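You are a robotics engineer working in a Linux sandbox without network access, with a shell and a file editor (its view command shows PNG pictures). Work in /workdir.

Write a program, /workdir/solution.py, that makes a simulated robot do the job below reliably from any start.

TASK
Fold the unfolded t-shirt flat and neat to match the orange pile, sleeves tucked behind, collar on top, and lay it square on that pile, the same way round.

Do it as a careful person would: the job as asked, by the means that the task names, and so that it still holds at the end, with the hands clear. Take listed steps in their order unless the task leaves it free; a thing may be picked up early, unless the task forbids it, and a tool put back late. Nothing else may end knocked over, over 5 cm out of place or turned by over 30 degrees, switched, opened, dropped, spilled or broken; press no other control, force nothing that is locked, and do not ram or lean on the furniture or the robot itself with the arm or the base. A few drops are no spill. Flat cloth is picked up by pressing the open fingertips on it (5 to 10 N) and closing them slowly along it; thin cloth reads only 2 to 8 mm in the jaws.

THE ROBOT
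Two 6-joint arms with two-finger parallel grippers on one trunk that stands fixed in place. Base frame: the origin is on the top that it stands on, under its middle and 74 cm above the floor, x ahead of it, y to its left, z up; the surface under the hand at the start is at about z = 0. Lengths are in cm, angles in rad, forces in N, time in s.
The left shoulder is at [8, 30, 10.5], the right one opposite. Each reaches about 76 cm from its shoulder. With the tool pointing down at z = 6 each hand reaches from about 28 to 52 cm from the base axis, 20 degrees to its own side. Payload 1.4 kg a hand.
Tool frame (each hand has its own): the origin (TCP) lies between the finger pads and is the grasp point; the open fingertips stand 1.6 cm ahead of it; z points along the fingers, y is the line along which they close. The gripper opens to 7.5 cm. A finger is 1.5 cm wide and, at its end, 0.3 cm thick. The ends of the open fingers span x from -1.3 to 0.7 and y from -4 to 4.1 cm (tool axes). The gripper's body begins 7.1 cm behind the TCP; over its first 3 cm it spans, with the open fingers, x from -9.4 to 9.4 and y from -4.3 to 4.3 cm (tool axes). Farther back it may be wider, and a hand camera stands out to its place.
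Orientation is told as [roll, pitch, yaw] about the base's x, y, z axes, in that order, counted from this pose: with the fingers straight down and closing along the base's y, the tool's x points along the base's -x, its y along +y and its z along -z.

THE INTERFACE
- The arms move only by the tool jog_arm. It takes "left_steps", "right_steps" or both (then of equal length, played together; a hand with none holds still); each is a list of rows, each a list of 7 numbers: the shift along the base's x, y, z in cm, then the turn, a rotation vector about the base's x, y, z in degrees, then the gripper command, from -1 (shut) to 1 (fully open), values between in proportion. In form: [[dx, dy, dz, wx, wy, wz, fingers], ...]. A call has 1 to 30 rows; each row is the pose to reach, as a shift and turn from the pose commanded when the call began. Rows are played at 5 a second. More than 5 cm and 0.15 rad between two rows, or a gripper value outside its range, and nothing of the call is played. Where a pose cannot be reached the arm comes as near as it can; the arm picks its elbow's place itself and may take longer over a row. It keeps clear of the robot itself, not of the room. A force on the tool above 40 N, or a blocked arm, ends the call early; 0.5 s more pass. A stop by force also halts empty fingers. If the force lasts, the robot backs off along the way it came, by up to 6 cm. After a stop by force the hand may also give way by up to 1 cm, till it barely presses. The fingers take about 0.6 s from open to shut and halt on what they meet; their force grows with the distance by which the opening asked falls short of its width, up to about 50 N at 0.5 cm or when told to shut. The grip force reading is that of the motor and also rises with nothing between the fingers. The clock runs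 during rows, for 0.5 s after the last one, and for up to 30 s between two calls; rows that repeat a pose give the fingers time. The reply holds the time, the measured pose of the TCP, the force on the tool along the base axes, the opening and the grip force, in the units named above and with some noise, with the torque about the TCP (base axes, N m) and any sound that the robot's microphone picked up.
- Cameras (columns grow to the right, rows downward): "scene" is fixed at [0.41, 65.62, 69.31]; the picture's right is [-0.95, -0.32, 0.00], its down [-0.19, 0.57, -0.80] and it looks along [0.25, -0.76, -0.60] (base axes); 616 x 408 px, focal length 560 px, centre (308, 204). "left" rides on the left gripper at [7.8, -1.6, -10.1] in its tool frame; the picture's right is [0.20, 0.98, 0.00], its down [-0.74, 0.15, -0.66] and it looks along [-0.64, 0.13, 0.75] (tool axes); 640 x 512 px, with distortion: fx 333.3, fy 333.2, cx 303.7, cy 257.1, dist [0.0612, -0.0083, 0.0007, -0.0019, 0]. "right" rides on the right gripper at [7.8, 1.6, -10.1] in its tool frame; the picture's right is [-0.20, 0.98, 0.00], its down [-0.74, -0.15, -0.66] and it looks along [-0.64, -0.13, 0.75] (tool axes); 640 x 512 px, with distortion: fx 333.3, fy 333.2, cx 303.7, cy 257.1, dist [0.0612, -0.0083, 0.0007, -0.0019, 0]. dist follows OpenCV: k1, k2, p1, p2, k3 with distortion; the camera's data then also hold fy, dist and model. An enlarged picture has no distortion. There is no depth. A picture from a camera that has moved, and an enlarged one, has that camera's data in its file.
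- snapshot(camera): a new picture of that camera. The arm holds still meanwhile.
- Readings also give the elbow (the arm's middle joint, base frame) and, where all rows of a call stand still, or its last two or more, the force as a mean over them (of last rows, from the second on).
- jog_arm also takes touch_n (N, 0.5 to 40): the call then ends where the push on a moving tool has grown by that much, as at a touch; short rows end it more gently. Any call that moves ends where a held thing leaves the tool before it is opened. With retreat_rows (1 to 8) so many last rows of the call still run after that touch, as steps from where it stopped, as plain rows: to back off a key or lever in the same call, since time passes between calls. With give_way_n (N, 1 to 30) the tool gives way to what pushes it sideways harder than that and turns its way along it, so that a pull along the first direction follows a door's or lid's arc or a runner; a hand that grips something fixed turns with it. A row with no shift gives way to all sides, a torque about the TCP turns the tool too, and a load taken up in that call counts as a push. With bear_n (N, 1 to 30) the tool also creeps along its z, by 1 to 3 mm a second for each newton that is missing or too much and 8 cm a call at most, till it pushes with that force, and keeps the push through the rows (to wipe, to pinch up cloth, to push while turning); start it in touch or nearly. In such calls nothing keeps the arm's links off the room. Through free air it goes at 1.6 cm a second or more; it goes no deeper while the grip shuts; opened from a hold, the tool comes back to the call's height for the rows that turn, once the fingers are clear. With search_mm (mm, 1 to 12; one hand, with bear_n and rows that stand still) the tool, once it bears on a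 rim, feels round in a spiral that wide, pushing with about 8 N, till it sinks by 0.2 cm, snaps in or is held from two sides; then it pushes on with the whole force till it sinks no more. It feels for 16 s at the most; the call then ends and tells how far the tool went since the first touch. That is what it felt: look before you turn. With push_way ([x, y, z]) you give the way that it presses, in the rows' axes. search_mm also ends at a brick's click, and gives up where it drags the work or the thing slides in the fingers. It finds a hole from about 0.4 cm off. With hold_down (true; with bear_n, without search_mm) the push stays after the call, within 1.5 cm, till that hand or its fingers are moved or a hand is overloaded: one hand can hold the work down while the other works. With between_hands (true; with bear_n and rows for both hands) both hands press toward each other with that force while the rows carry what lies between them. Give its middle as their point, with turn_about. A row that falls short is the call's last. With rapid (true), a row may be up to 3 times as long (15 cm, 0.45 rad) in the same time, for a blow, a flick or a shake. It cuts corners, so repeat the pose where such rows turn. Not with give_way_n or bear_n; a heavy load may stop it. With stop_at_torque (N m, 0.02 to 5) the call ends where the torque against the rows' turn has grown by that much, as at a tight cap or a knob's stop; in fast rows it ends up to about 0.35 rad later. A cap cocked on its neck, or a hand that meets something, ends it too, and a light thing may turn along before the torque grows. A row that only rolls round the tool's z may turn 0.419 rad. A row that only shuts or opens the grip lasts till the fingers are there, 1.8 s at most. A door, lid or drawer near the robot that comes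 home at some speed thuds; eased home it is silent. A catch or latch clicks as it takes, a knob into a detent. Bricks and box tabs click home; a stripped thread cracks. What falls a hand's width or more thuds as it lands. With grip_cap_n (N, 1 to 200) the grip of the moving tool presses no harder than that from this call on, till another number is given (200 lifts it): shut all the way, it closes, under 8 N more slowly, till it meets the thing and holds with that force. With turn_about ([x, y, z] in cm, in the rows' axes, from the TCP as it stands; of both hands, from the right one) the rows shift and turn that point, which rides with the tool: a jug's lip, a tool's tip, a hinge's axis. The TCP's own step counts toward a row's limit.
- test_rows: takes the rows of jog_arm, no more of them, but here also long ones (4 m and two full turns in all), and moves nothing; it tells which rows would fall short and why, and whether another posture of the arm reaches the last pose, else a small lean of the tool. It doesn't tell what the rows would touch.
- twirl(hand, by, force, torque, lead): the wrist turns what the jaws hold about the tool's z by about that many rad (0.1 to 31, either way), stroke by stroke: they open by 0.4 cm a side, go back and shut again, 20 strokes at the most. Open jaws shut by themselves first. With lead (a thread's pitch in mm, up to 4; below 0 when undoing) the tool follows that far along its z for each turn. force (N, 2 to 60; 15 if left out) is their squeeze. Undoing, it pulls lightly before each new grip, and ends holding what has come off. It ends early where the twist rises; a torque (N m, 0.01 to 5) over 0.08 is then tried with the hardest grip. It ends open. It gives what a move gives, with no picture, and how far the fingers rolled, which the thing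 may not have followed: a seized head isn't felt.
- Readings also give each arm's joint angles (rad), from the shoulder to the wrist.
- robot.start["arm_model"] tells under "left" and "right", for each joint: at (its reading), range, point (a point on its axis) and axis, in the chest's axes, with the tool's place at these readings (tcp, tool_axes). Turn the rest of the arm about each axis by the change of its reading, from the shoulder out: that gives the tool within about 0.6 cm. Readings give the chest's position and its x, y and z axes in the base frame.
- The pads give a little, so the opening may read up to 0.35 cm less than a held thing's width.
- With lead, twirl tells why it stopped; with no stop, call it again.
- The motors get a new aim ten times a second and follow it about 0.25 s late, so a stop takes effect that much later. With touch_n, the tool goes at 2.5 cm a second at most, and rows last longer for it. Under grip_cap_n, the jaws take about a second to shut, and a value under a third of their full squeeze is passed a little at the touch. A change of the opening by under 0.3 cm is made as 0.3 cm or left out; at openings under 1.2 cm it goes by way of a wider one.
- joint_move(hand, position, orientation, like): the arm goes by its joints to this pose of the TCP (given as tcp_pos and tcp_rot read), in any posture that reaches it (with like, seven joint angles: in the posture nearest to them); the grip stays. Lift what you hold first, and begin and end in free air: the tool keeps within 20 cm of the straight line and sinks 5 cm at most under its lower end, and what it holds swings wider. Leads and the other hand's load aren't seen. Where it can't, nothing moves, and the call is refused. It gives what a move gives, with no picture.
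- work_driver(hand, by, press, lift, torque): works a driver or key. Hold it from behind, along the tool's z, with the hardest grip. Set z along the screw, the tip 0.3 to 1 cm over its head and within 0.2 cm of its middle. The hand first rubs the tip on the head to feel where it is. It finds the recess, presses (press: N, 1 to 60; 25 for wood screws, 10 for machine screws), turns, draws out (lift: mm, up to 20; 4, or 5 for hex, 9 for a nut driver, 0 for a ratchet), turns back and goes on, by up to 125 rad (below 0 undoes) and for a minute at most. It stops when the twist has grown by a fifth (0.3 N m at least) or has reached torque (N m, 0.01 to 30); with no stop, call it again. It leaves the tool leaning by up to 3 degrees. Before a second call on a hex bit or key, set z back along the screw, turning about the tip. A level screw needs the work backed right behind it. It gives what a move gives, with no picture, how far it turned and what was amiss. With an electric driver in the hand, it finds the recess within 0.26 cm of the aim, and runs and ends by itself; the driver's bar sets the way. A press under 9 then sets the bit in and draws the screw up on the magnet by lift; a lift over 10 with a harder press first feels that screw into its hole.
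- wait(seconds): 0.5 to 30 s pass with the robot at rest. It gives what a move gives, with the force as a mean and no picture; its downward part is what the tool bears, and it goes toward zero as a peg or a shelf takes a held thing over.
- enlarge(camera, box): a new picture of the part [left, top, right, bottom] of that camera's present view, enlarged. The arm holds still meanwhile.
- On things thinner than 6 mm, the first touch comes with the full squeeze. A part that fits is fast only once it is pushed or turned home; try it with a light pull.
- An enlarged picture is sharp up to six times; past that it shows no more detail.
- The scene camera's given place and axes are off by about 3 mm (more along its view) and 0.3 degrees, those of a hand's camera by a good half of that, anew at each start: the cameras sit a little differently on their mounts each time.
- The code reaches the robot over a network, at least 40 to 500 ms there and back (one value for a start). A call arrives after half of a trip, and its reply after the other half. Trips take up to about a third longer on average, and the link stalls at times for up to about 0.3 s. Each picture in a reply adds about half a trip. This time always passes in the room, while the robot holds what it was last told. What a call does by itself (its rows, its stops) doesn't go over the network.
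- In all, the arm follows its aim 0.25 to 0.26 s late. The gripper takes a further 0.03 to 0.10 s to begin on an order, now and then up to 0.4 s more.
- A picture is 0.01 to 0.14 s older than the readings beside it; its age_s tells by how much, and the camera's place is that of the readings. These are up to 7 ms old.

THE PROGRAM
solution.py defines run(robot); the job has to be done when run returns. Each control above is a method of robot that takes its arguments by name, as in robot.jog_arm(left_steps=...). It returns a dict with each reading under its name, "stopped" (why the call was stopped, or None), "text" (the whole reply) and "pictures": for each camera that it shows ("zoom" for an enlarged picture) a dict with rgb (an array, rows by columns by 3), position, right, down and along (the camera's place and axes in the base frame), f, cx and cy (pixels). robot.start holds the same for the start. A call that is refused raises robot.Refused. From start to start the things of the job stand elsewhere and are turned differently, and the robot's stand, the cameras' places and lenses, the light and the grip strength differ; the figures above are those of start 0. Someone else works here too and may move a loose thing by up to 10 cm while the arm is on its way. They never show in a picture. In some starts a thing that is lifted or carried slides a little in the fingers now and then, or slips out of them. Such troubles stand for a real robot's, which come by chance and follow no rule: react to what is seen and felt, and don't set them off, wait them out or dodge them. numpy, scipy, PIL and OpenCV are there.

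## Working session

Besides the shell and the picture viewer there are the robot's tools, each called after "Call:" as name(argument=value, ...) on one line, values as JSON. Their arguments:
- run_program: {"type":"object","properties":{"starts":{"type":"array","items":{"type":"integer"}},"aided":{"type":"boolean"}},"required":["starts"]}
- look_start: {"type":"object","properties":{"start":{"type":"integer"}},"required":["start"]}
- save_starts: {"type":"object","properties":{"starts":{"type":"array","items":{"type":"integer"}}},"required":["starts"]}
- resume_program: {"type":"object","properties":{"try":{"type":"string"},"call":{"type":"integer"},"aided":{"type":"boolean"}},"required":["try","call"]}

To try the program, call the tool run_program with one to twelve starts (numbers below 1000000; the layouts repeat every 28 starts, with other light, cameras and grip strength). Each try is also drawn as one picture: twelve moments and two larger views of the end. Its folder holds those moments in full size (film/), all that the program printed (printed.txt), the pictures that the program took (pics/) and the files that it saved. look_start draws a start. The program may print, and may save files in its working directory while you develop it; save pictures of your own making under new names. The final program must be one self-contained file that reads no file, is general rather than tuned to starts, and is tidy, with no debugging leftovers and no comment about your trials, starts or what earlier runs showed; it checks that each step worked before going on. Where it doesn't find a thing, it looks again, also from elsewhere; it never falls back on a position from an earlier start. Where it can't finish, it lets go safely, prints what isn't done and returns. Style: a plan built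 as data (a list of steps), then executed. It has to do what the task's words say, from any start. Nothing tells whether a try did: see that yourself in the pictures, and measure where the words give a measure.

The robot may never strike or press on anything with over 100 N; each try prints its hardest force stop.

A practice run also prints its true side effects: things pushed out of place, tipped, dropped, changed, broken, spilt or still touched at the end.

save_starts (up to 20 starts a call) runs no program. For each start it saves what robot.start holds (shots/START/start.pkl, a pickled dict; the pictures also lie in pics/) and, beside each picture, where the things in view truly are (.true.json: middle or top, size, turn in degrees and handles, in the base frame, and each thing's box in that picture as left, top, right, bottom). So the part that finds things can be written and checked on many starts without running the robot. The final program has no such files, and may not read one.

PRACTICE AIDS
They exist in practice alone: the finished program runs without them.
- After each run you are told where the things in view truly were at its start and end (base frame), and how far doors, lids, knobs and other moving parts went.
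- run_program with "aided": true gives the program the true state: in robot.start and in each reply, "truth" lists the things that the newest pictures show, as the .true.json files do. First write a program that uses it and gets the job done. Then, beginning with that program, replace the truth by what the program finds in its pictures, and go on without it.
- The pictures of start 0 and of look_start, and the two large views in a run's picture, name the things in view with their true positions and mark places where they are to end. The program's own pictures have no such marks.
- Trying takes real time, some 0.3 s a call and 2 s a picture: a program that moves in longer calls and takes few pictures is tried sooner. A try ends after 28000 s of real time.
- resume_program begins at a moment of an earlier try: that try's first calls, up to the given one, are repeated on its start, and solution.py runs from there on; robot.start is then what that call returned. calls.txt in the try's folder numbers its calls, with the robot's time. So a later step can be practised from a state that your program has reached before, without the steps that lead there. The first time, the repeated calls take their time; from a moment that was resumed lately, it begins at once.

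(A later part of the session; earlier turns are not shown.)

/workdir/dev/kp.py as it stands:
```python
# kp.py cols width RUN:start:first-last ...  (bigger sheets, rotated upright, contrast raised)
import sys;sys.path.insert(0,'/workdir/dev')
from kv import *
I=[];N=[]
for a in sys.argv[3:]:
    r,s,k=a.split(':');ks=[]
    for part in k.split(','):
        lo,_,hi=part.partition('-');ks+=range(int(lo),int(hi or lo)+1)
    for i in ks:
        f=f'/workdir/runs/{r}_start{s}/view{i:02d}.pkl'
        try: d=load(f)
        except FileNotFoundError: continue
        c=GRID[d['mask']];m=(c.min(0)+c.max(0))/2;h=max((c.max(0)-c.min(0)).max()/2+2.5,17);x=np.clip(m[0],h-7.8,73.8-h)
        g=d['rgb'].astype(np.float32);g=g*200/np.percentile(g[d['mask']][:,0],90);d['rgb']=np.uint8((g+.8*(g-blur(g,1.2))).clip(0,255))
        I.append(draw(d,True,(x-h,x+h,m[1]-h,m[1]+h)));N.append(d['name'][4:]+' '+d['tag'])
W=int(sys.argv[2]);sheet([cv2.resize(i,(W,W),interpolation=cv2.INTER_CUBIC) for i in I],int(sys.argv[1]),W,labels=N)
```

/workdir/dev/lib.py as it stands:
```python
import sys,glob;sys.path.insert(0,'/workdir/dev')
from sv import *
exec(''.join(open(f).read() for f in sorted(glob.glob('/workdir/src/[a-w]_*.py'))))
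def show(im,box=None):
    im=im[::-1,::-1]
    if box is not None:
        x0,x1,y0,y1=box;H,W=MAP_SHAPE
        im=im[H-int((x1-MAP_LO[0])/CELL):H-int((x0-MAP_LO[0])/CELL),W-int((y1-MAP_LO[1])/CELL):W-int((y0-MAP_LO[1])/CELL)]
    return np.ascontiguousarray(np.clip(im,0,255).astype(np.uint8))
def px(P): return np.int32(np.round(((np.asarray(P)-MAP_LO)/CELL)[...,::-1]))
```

View /tmp/m.png

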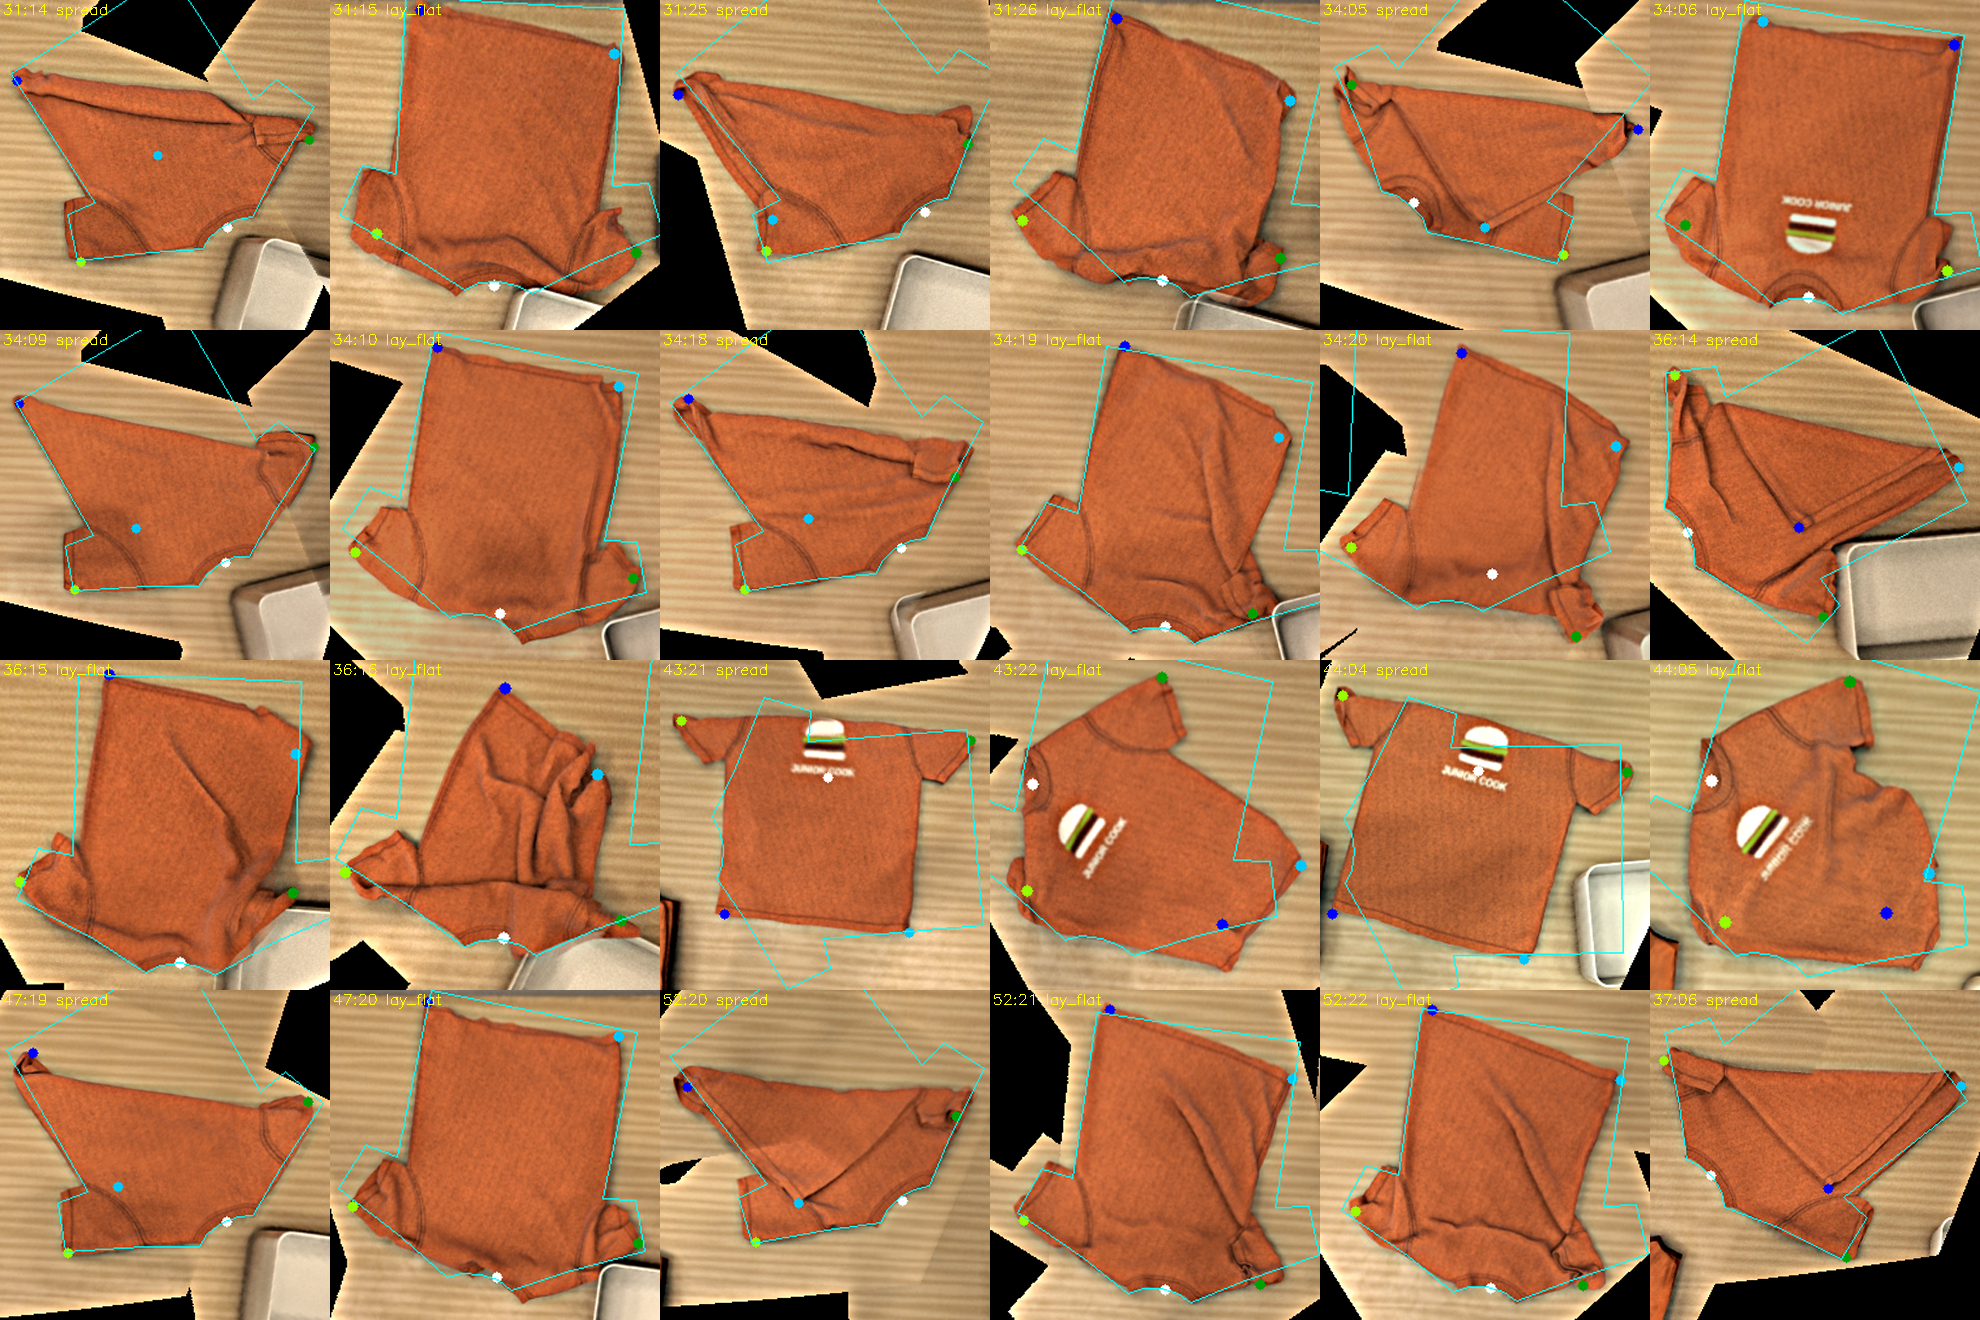

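```bash
cd /workdir; for s in 36 42 47 52; do echo "== $s"; grep -B22 "TROUBLE lay_flat Trouble('the pinch" runs/053_start$s/log.txt | grep -v "align" | sed -E 's/real [0-9]+\///; s/ +/ /g' | cut -c1-170 | tail -19; grep -B40 "TROUBLE lay_flat Trouble('the pinch" runs/053_start$s/log.txt | grep KEEP | cut -c1-20; done
```

```text
== 36
 KEEP 5 spread {'own_corners': [[19.8, 15.9, 0.6], [26.3, 43.3, 0.7], [53.1, 46.1, 1.5], [42.6, 0.4, 0.8]], 'neck': [39.0, 25.8, 0.9], 'lies_open': 0.68, 'top_z': 2.8}
 fit [36.6 44.4] -99 [0.83 0.92] [0.53 0.78] [0.13 0.01] [0.84 0. ] [0.16 0. ] up False open True 1023
STEP lay_flat () 268.0
t=272.8 4.8 l tip [50.7 40.8 8.3] err [ 0. -0. 0.1] q [ 0.3 0.14 2.02 0.12 -0.23 -0.36] F [-0.5, 0.3, 1.5] gap 3.22 0.0
t=278.0 5.2 r tip [20.8 37.4 8.4] err [-0. -0.1 0.2] q [1.31 1.11 0.54 0.44 0.24 0.03] F [-4.0, -11.1, -1.0] gap 3.23 0.1
t=279.7 1.7 l tip [50.8 40.8 1.3] err [ 0.1 -0. 0.1] q [ 0.3 0.29 2.12 -0.07 -0.23 -0.36] F [-0.6, -0.1, 1.4] gap 3.22 0.1
t=279.7 1.7 r tip [21. 37.4 1.4] err [ 0. -0. 0.3] q [1.32 1.22 0.54 0.41 0.21 0.09] F [-1.5, -8.5, 3.2] gap 3.23 0.0
t=286.9 7.2 l tip [52.1 40.9 0.9] err [ 1.3 0.1 -0.5] q [ 0.3 0.33 2.14 -0.21 -0.25 -0.36] F [-2.7, -0.7, 9.7] gap 0.42 8.3
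t=286.9 7.2 r tip [21.1 37.5 1.3] err [-0. 0.1 -0.1] q [1.32 1.22 0.55 0.39 0.21 0.09] F [1.3, 0.7, 11.7] gap 0.0 42.9
t=287.9 1.0 r tip [20.9 37.6 1.4] err [-0. -0. 0.] q [1.32 1.21 0.57 0.38 0.21 0.09] F [-2.0, -7.9, 9.5] gap 3.2 0.0
t=289.7 1.8 r tip [20.9 37.3 3.1] err [ 0. -0.1 -1. ] q [ 1.29 1.2 0.54 0.41 0.31 -0.02] F [-2.2, -10.3, 0.8] gap 4.0 0.1
t=290.9 1.2 r tip [20.7 37.5 1.5] err [-0. -0. 0.3] q [1.32 1.22 0.56 0.4 0.2 0.09] F [0.4, -2.3, 3.3] gap 4.0 0.1
t=293.6 2.7 r tip [20.8 37.6 1.4] err [ 0. 0.1 -0.1] q [1.32 1.21 0.57 0.38 0.2 0.09] F [-0.1, -5.0, 8.3] gap 0.0 45.9
t=294.6 1.0 r tip [21.1 37.6 1.5] err [0.4 0.1 0. ] q [1.32 1.22 0.55 0.39 0.19 0.09] F [2.0, 4.8, 9.5] gap 4.0 0.1
t=297.0 2.4 r tip [20.6 37.4 3.3] err [-0.4 -0.1 -0.9] q [ 1.29 1.19 0.57 0.39 0.3 -0.03] F [3.7, 9.3, -0.5] gap 4.8 0.0
t=298.2 1.2 r tip [20.7 37.6 1.7] err [-0.1 0.1 0.4] q [1.32 1.23 0.51 0.42 0.2 0.09] F [2.9, 8.1, 4.9] gap 4.8 0.0
t=300.9 2.7 r tip [20.9 37.7 1.5] err [ 0. 0.1 -0.1] q [1.32 1.22 0.56 0.38 0.21 0.09] F [2.7, 7.0, 8.9] gap 0.0 45.8
t=302.1 1.2 r tip [20.7 37.7 1.5] err [-0. -0. -0.1] q [1.32 1.22 0.55 0.39 0.21 0.09] F [0.1, -1.0, 9.8] gap 4.76 0.1
TROUBLE lay_flat Trouble('the pinch caught nothing') line ['pinch']
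   KEEP 5 spread {'o
== 42
 KEEP 7 spread {'own_corners': [[35.6, 32.1, 0.7], [57.1, 46.5, 1.0], [37.5, 20.5, 0.5], [43.5, -0.7, 0.8]], 'neck': [56.5, 2.9, 0.6], 'lies_open': 0.57, 'top_z': 2.6}
 fit [36.7 25.2] 6 [0.97 0.8 ] [0.61 0.99] [0. 0.18] [0.08 0. ] [0. 0.] up False open True 828
STEP lay_flat () 348.4
t=352.2 3.8 l tip [44.4 40.8 8.6] err [0.1 0.2 0.4] q [ 0.39 0.46 1.36 1.24 -0.03 1.31] F [2.8, 0.4, 1.7] gap 3.19 0.1
t=357.6 5.4 r tip [45.3 11.5 8.5] err [-0.1 -0.1 0.2] q [ 1. 1.03 0.56 1.32 -0.45 1.96] F [5.2, 8.6, 1.4] gap 3.24 0.0
t=359.4 1.8 l tip [44.3 40.4 1. ] err [-0. -0.2 -0.2] q [ 0.38 0.54 1.53 1.03 -0.02 1.31] F [-0.6, 0.4, 0.9] gap 3.19 0.1
t=359.4 1.8 r tip [45.3 11.6 1.3] err [-0.1 0.1 0.1] q [ 1. 1.16 0.57 1.27 -0.41 1.92] F [-3.0, -3.9, -0.2] gap 3.24 0.1
t=362.3 2.9 l tip [44. 40.4 0.1] err [-0.2 -0. -0.9] q [ 0.38 0.55 1.55 1.01 -0.02 1.31] F [1.7, 2.3, 8.9] gap 0.0 40.3
t=362.3 2.9 r tip [46.2 12. 0.4] err [ 0.8 0.4 -0.9] q [ 1. 1.14 0.68 1.14 -0.45 1.92] F [0.7, 4.2, 8.2] gap 0.26 54.8
t=364.0 1.7 l tip [45.1 40.6 0.3] err [1. 0.2 0.2] q [ 0.38 0.55 1.55 0.97 -0.03 1.31] F [3.1, 1.5, 2.8] gap 3.19 0.0
t=365.5 1.5 l tip [43.3 40.3 3.5] err [-0.9 -0.2 -0.8] q [ 0.38 0.51 1.48 1.14 -0.01 1.31] F [-1.1, -1.0, -1.9] gap 3.98 0.0
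t=366.8 1.3 l tip [44.2 40.6 1.4] err [-0.1 0. 0.2] q [ 0.38 0.54 1.52 1.05 -0.02 1.31] F [0.4, -1.0, 0.7] gap 3.98 0.0
t=369.7 2.9 l tip [44. 40.5 0.1] err [-0.2 -0.1 -1.3] q [ 0.38 0.56 1.55 1.01 -0.02 1.31] F [-3.0, -0.4, 9.1] gap 0.0 38.4
t=371.0 1.3 l tip [45.7 40.8 0.3] err [1.6 0.3 0.2] q [ 0.38 0.55 1.55 0.95 -0.04 1.32] F [4.1, 0.5, 9.4] gap 3.96 0.0
t=372.5 1.5 l tip [42.8 40.3 3.5] err [-1.3 -0.2 -0.7] q [ 0.38 0.51 1.48 1.16 -0.01 1.31] F [-0.7, 0.3, -1.7] gap 4.77 0.2
t=373.8 1.3 l tip [44.2 40.8 1.5] err [-0.1 0.1 0.2] q [ 0.38 0.53 1.52 1.04 -0.01 1.31] F [-0.5, 0.6, 2.3] gap 4.77 0.1
t=376.7 2.9 l tip [43.8 40.6 0.1] err [-0.4 -0.1 -1.4] q [ 0.38 0.55 1.56 1.01 -0.01 1.3 ] F [-1.7, 1.9, 6.8] gap 0.0 40.6
t=378.1 1.4 l tip [45.6 40.9 0.3] err [1.7 0.3 0.2] q [ 0.38 0.55 1.55 0.95 -0.03 1.31] F [5.5, 1.7, 9.5] gap 4.81 0.0
TROUBLE lay_flat Trouble('the pinch caught nothing') line ['pinch']
   KEEP 7 spread {'o
== 47
 KEEP 16 spread {'own_corners': [[56.0, 47.4, 0.2], [35.4, 37.3, 0.2], [32.7, 4.5, 0.5], [33.9, 24.4, 0.6]], 'neck': [47.3, 2.6, 0.6], 'lies_open': 0.58, 'top_z': 3.4}
 fit [34. 29.5] -6 [0.99 0.82] [0.59 0.96] [0. 0.1] [0.1 0.02] [0. 0.] up False open True 865
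STEP lay_flat () 763.2
t=771.8 8.6 l tip [44.7 43. 8.1] err [-0.1 0. -0. ] q [0.4 0.57 1.19 1.33 0.04 1.02] F [-7.1, -2.4, -2.4] gap 3.21 0.0
t=775.7 3.9 r tip [39.8 14.5 8.2] err [-0. 0.2 0. ] q [0.86 0.98 0.54 1.18 0.35 0.67] F [-7.3, -7.1, -2.6] gap 3.2 0.1
t=777.4 1.7 l tip [44.8 42.8 1.4] err [-0. -0.1 0.2] q [0.39 0.65 1.33 1.17 0.03 1.02] F [1.5, 0.2, 1.6] gap 3.21 0.0
t=777.4 1.7 r tip [39.7 14.2 1.3] err [-0.1 -0.1 0.1] q [0.87 1.05 0.65 1.09 0.33 0.69] F [0.5, 0.6, 1.8] gap 3.2 0.1
t=785.0 7.6 l tip [44.4 42.7 -0.3] err [-0.4 -0.1 -1.6] q [0.39 0.67 1.37 1.12 0.04 1.02] F [-4.5, -1.1, 6.9] gap 0.0 37.4
t=785.0 7.6 r tip [40.2 14.6 0.6] err [ 0.5 0.4 -0.7] q [0.86 1.03 0.72 1.01 0.33 0.69] F [-1.8, -3.4, 8.3] gap 0.49 6.7
t=786.2 1.2 l tip [45.6 42.7 -0.2] err [ 1.2 -0.1 0. ] q [0.39 0.67 1.37 1.08 0.01 1.02] F [3.2, 1.7, 8.7] gap 3.18 0.0
t=787.3 1.1 l tip [44. 42.7 3.6] err [-0.8 -0.2 -0.6] q [0.39 0.62 1.29 1.25 0.05 1.03] F [3.6, 1.2, -1.4] gap 3.98 0.0
t=788.7 1.4 l tip [44.8 43.2 1.4] err [0.1 0.2 0.3] q [0.39 0.66 1.31 1.18 0.04 1.02] F [0.2, 0.6, 1.8] gap 3.98 0.1
t=791.2 2.5 l tip [44.8 43.1 -0.2] err [ 0. -0. -1.6] q [0.39 0.68 1.35 1.12 0.04 1.01] F [-0.3, -0.4, 1.5] gap 0.0 40.3
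t=792.6 1.4 l tip [46.1 43.1 -0. ] err [ 1.2 -0. 0.1] q [0.39 0.68 1.35 1.08 0.01 1.03] F [4.8, 0.3, 2.7] gap 3.98 0.0
t=793.7 1.1 l tip [43.5 42.9 3.7] err [-1.2 0. -0.4] q [0.39 0.62 1.29 1.26 0.06 1.01] F [-1.8, -0.3, -2.0] gap 4.78 0.0
t=795.1 1.4 l tip [44.8 43. 1.4] err [0. 0. 0.2] q [0.39 0.66 1.32 1.17 0.04 1.01] F [-1.2, 0.0, 0.9] gap 4.78 0.0
t=798.0 2.9 l tip [44.5 43. -0.2] err [-0.2 -0. -1.6] q [0.39 0.68 1.36 1.12 0.04 1.01] F [2.7, 1.7, 8.0] gap 0.0 40.1
t=799.4 1.4 l tip [46.4 43. -0.1] err [1.8 0. 0.1] q [0.39 0.67 1.36 1.06 0. 1.02] F [5.7, 1.2, 8.5] gap 4.76 0.2
TROUBLE lay_flat Trouble('the pinch caught nothing') line ['pinch']
   KEEP 4 spread {'o
   KEEP 16 spread {'
== 52
 KEEP 14 spread {'own_corners': [[51.1, 42.7, 0.2], [35.6, 35.0, 0.2], [37.3, 2.2, 0.1], [41.2, 13.4, 0.6]], 'neck': [52.5, -1.9, 1.9], 'lies_open': 0.65, 'top_z': 3.8}
 fit [35.9 38.6] -53 [0.91 0.98] [0.88 0.52] [0.36 0. ] [0.07 0.3 ] [0. 0.33] up False open True 987
STEP lay_flat () 577.4
t=583.4 6.0 l tip [51.1 42.4 8.3] err [-0. -0. 0.] q [ 0.3 0.9 0.61 1.48 -0.02 0.37] F [3.4, 1.4, 2.1] gap 3.25 0.1
t=587.3 3.9 r tip [29.5 22.2 8.1] err [-0.3 -0.4 -0. ] q [ 1.17 0.94 0.64 1.03 -0.16 -0.23] F [3.4, 8.8, 1.0] gap 3.23 0.2
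t=588.9 1.6 l tip [51.2 42.4 1.1] err [ 0. -0.1 -0.1] q [ 0.31 1.07 0.61 1.44 -0.05 0.37] F [-9.8, -3.1, -1.1] gap 3.25 0.0
t=588.9 1.6 r tip [29.8 22.7 1.2] err [ 0. 0.1 -0.1] q [ 1.16 1.13 0.51 1.07 -0.13 -0.26] F [0.5, 3.7, 0.0] gap 3.23 0.1
t=592.6 3.7 l tip [51. 42.1 0.1] err [-0.2 -0.2 -0.9] q [ 0.31 1.04 0.69 1.39 -0.06 0.37] F [-3.8, -1.7, 7.9] gap 0.2 49.5
t=592.6 3.7 r tip [29.8 22.9 0.9] err [ 0. 0.2 -0.3] q [ 1.15 1.1 0.59 1. -0.13 -0.26] F [-0.2, 3.3, 9.1] gap 0.0 37.3
t=594.3 1.7 r tip [29.6 23.3 1. ] err [-0.2 0.3 0.1] q [ 1.16 1.09 0.61 0.98 -0.11 -0.26] F [-3.4, -5.8, 0.4] gap 3.2 0.0
t=595.8 1.5 r tip [29.9 22. 3.1] err [ 0.2 -0.6 -1.1] q [ 1.15 1.09 0.53 1.09 -0.15 -0.25] F [1.3, 4.0, 0.1] gap 4.0 0.0
t=596.9 1.1 r tip [29.8 22.5 1.5] err [-0. -0.1 0.3] q [ 1.16 1.11 0.55 1.05 -0.14 -0.26] F [2.6, 5.6, 0.6] gap 4.0 0.1
t=599.7 2.8 r tip [29.8 22.7 0.9] err [ 0. 0.3 -0.6] q [ 1.16 1.08 0.63 0.98 -0.13 -0.26] F [1.1, 2.2, 7.8] gap 0.0 39.0
t=601.0 1.3 r tip [29.3 23.4 1. ] err [-0.5 0.6 0. ] q [ 1.16 1.09 0.6 0.99 -0.11 -0.26] F [-5.0, -4.0, 4.9] gap 3.98 0.2
t=602.0 1.0 r tip [30.1 21.8 3.2] err [ 0.3 -0.7 -0.8] q [ 1.15 1.06 0.57 1.07 -0.16 -0.26] F [-3.4, -6.6, -1.0] gap 4.78 0.0
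t=603.1 1.1 r tip [29.8 22.4 1.6] err [ 0.1 -0.2 0.2] q [ 1.16 1.1 0.56 1.05 -0.14 -0.26] F [-2.2, -4.6, -0.3] gap 4.78 0.1
t=606.0 2.9 r tip [29.8 22.6 1. ] err [-0.1 0.2 -0.6] q [ 1.15 1.09 0.62 1. -0.13 -0.26] F [0.0, 3.7, 7.9] gap 0.0 39.4
t=607.7 1.7 r tip [29.5 22.9 1.1] err [-0.2 0.3 0.1] q [ 1.16 1.1 0.59 1.01 -0.12 -0.26] F [-2.6, -4.9, -0.4] gap 4.78 0.0
TROUBLE lay_flat Trouble('the pinch caught nothing') line ['pinch']
   KEEP 14 spread {'
```

```bash
cd /workdir; python dev/kv.py 053 10 200 spread
```

```text
(no output)
```

View /tmp/m.png

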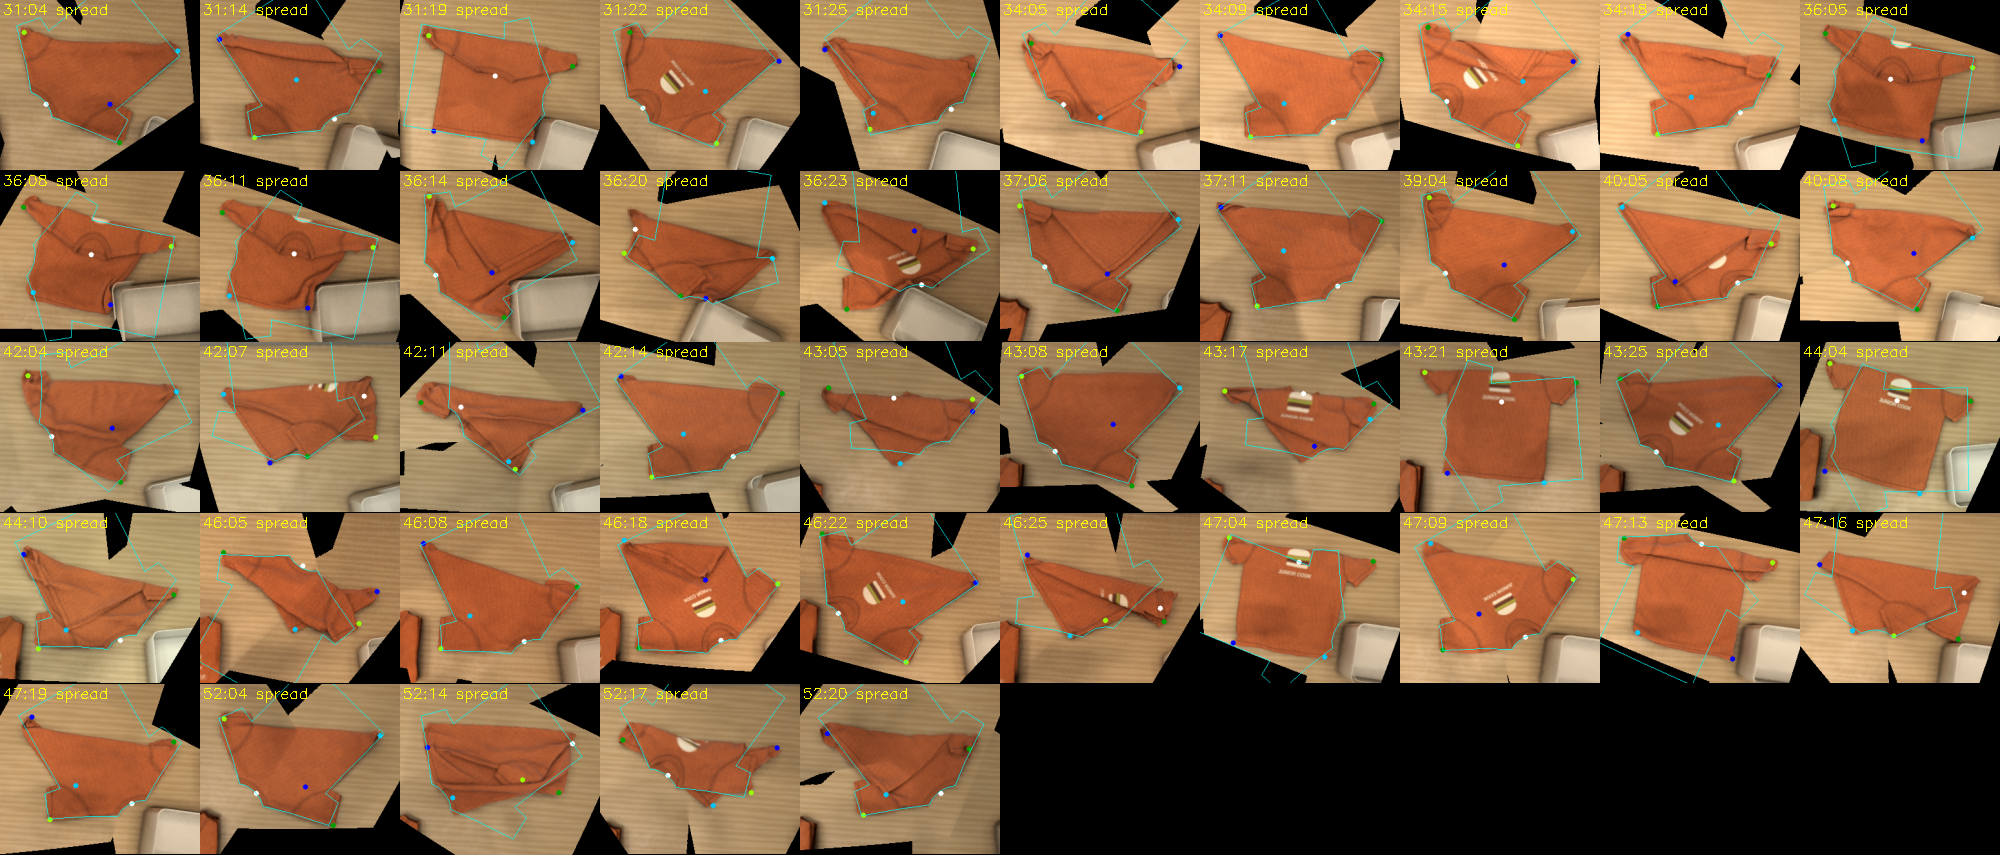

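```bash
cd /workdir; for s in 31 37 39 40 42 43 44 46 52; do echo -n "$s: "; grep KEEP runs/053_start$s/log.txt | grep -E "fold|pack|square" | awk '{printf "%s %s, ",$2,$3}'; echo; done; python dev/kp.py 7 285 053:39:5-11 053:44:11-17 053:46:9-15 053:37:12-18 053:40:9-15 053:42:15-21
```

```text
31: 6 fold_hem, 7 fold_sleeve, 8 fold_hem, 9 fold_sleeve, 
37: 13 fold_hem, 14 fold_sleeve, 15 fold_hem, 16 fold_sleeve, 17 check_pack, 18 square_up, 
39: 6 fold_hem, 7 fold_sleeve, 8 fold_hem, 9 fold_sleeve, 10 check_pack, 11 square_up, 12 square_up, 13 square_up, 
40: 10 fold_hem, 11 fold_sleeve, 12 fold_hem, 13 fold_sleeve, 14 check_pack, 15 square_up, 
42: 16 fold_hem, 17 fold_sleeve, 18 fold_hem, 19 fold_sleeve, 20 check_pack, 21 square_up, 22 square_up, 
43: 10 fold_hem, 11 fold_sleeve, 12 fold_hem, 13 fold_sleeve, 
44: 12 fold_hem, 13 fold_sleeve, 14 fold_hem, 15 fold_sleeve, 16 check_pack, 17 square_up, 18 square_up, 19 square_up, 
46: 10 fold_hem, 11 fold_sleeve, 12 fold_hem, 13 fold_sleeve, 14 check_pack, 
52: 6 fold_hem, 7 fold_sleeve, 8 fold_hem, 9 fold_sleeve, 
```

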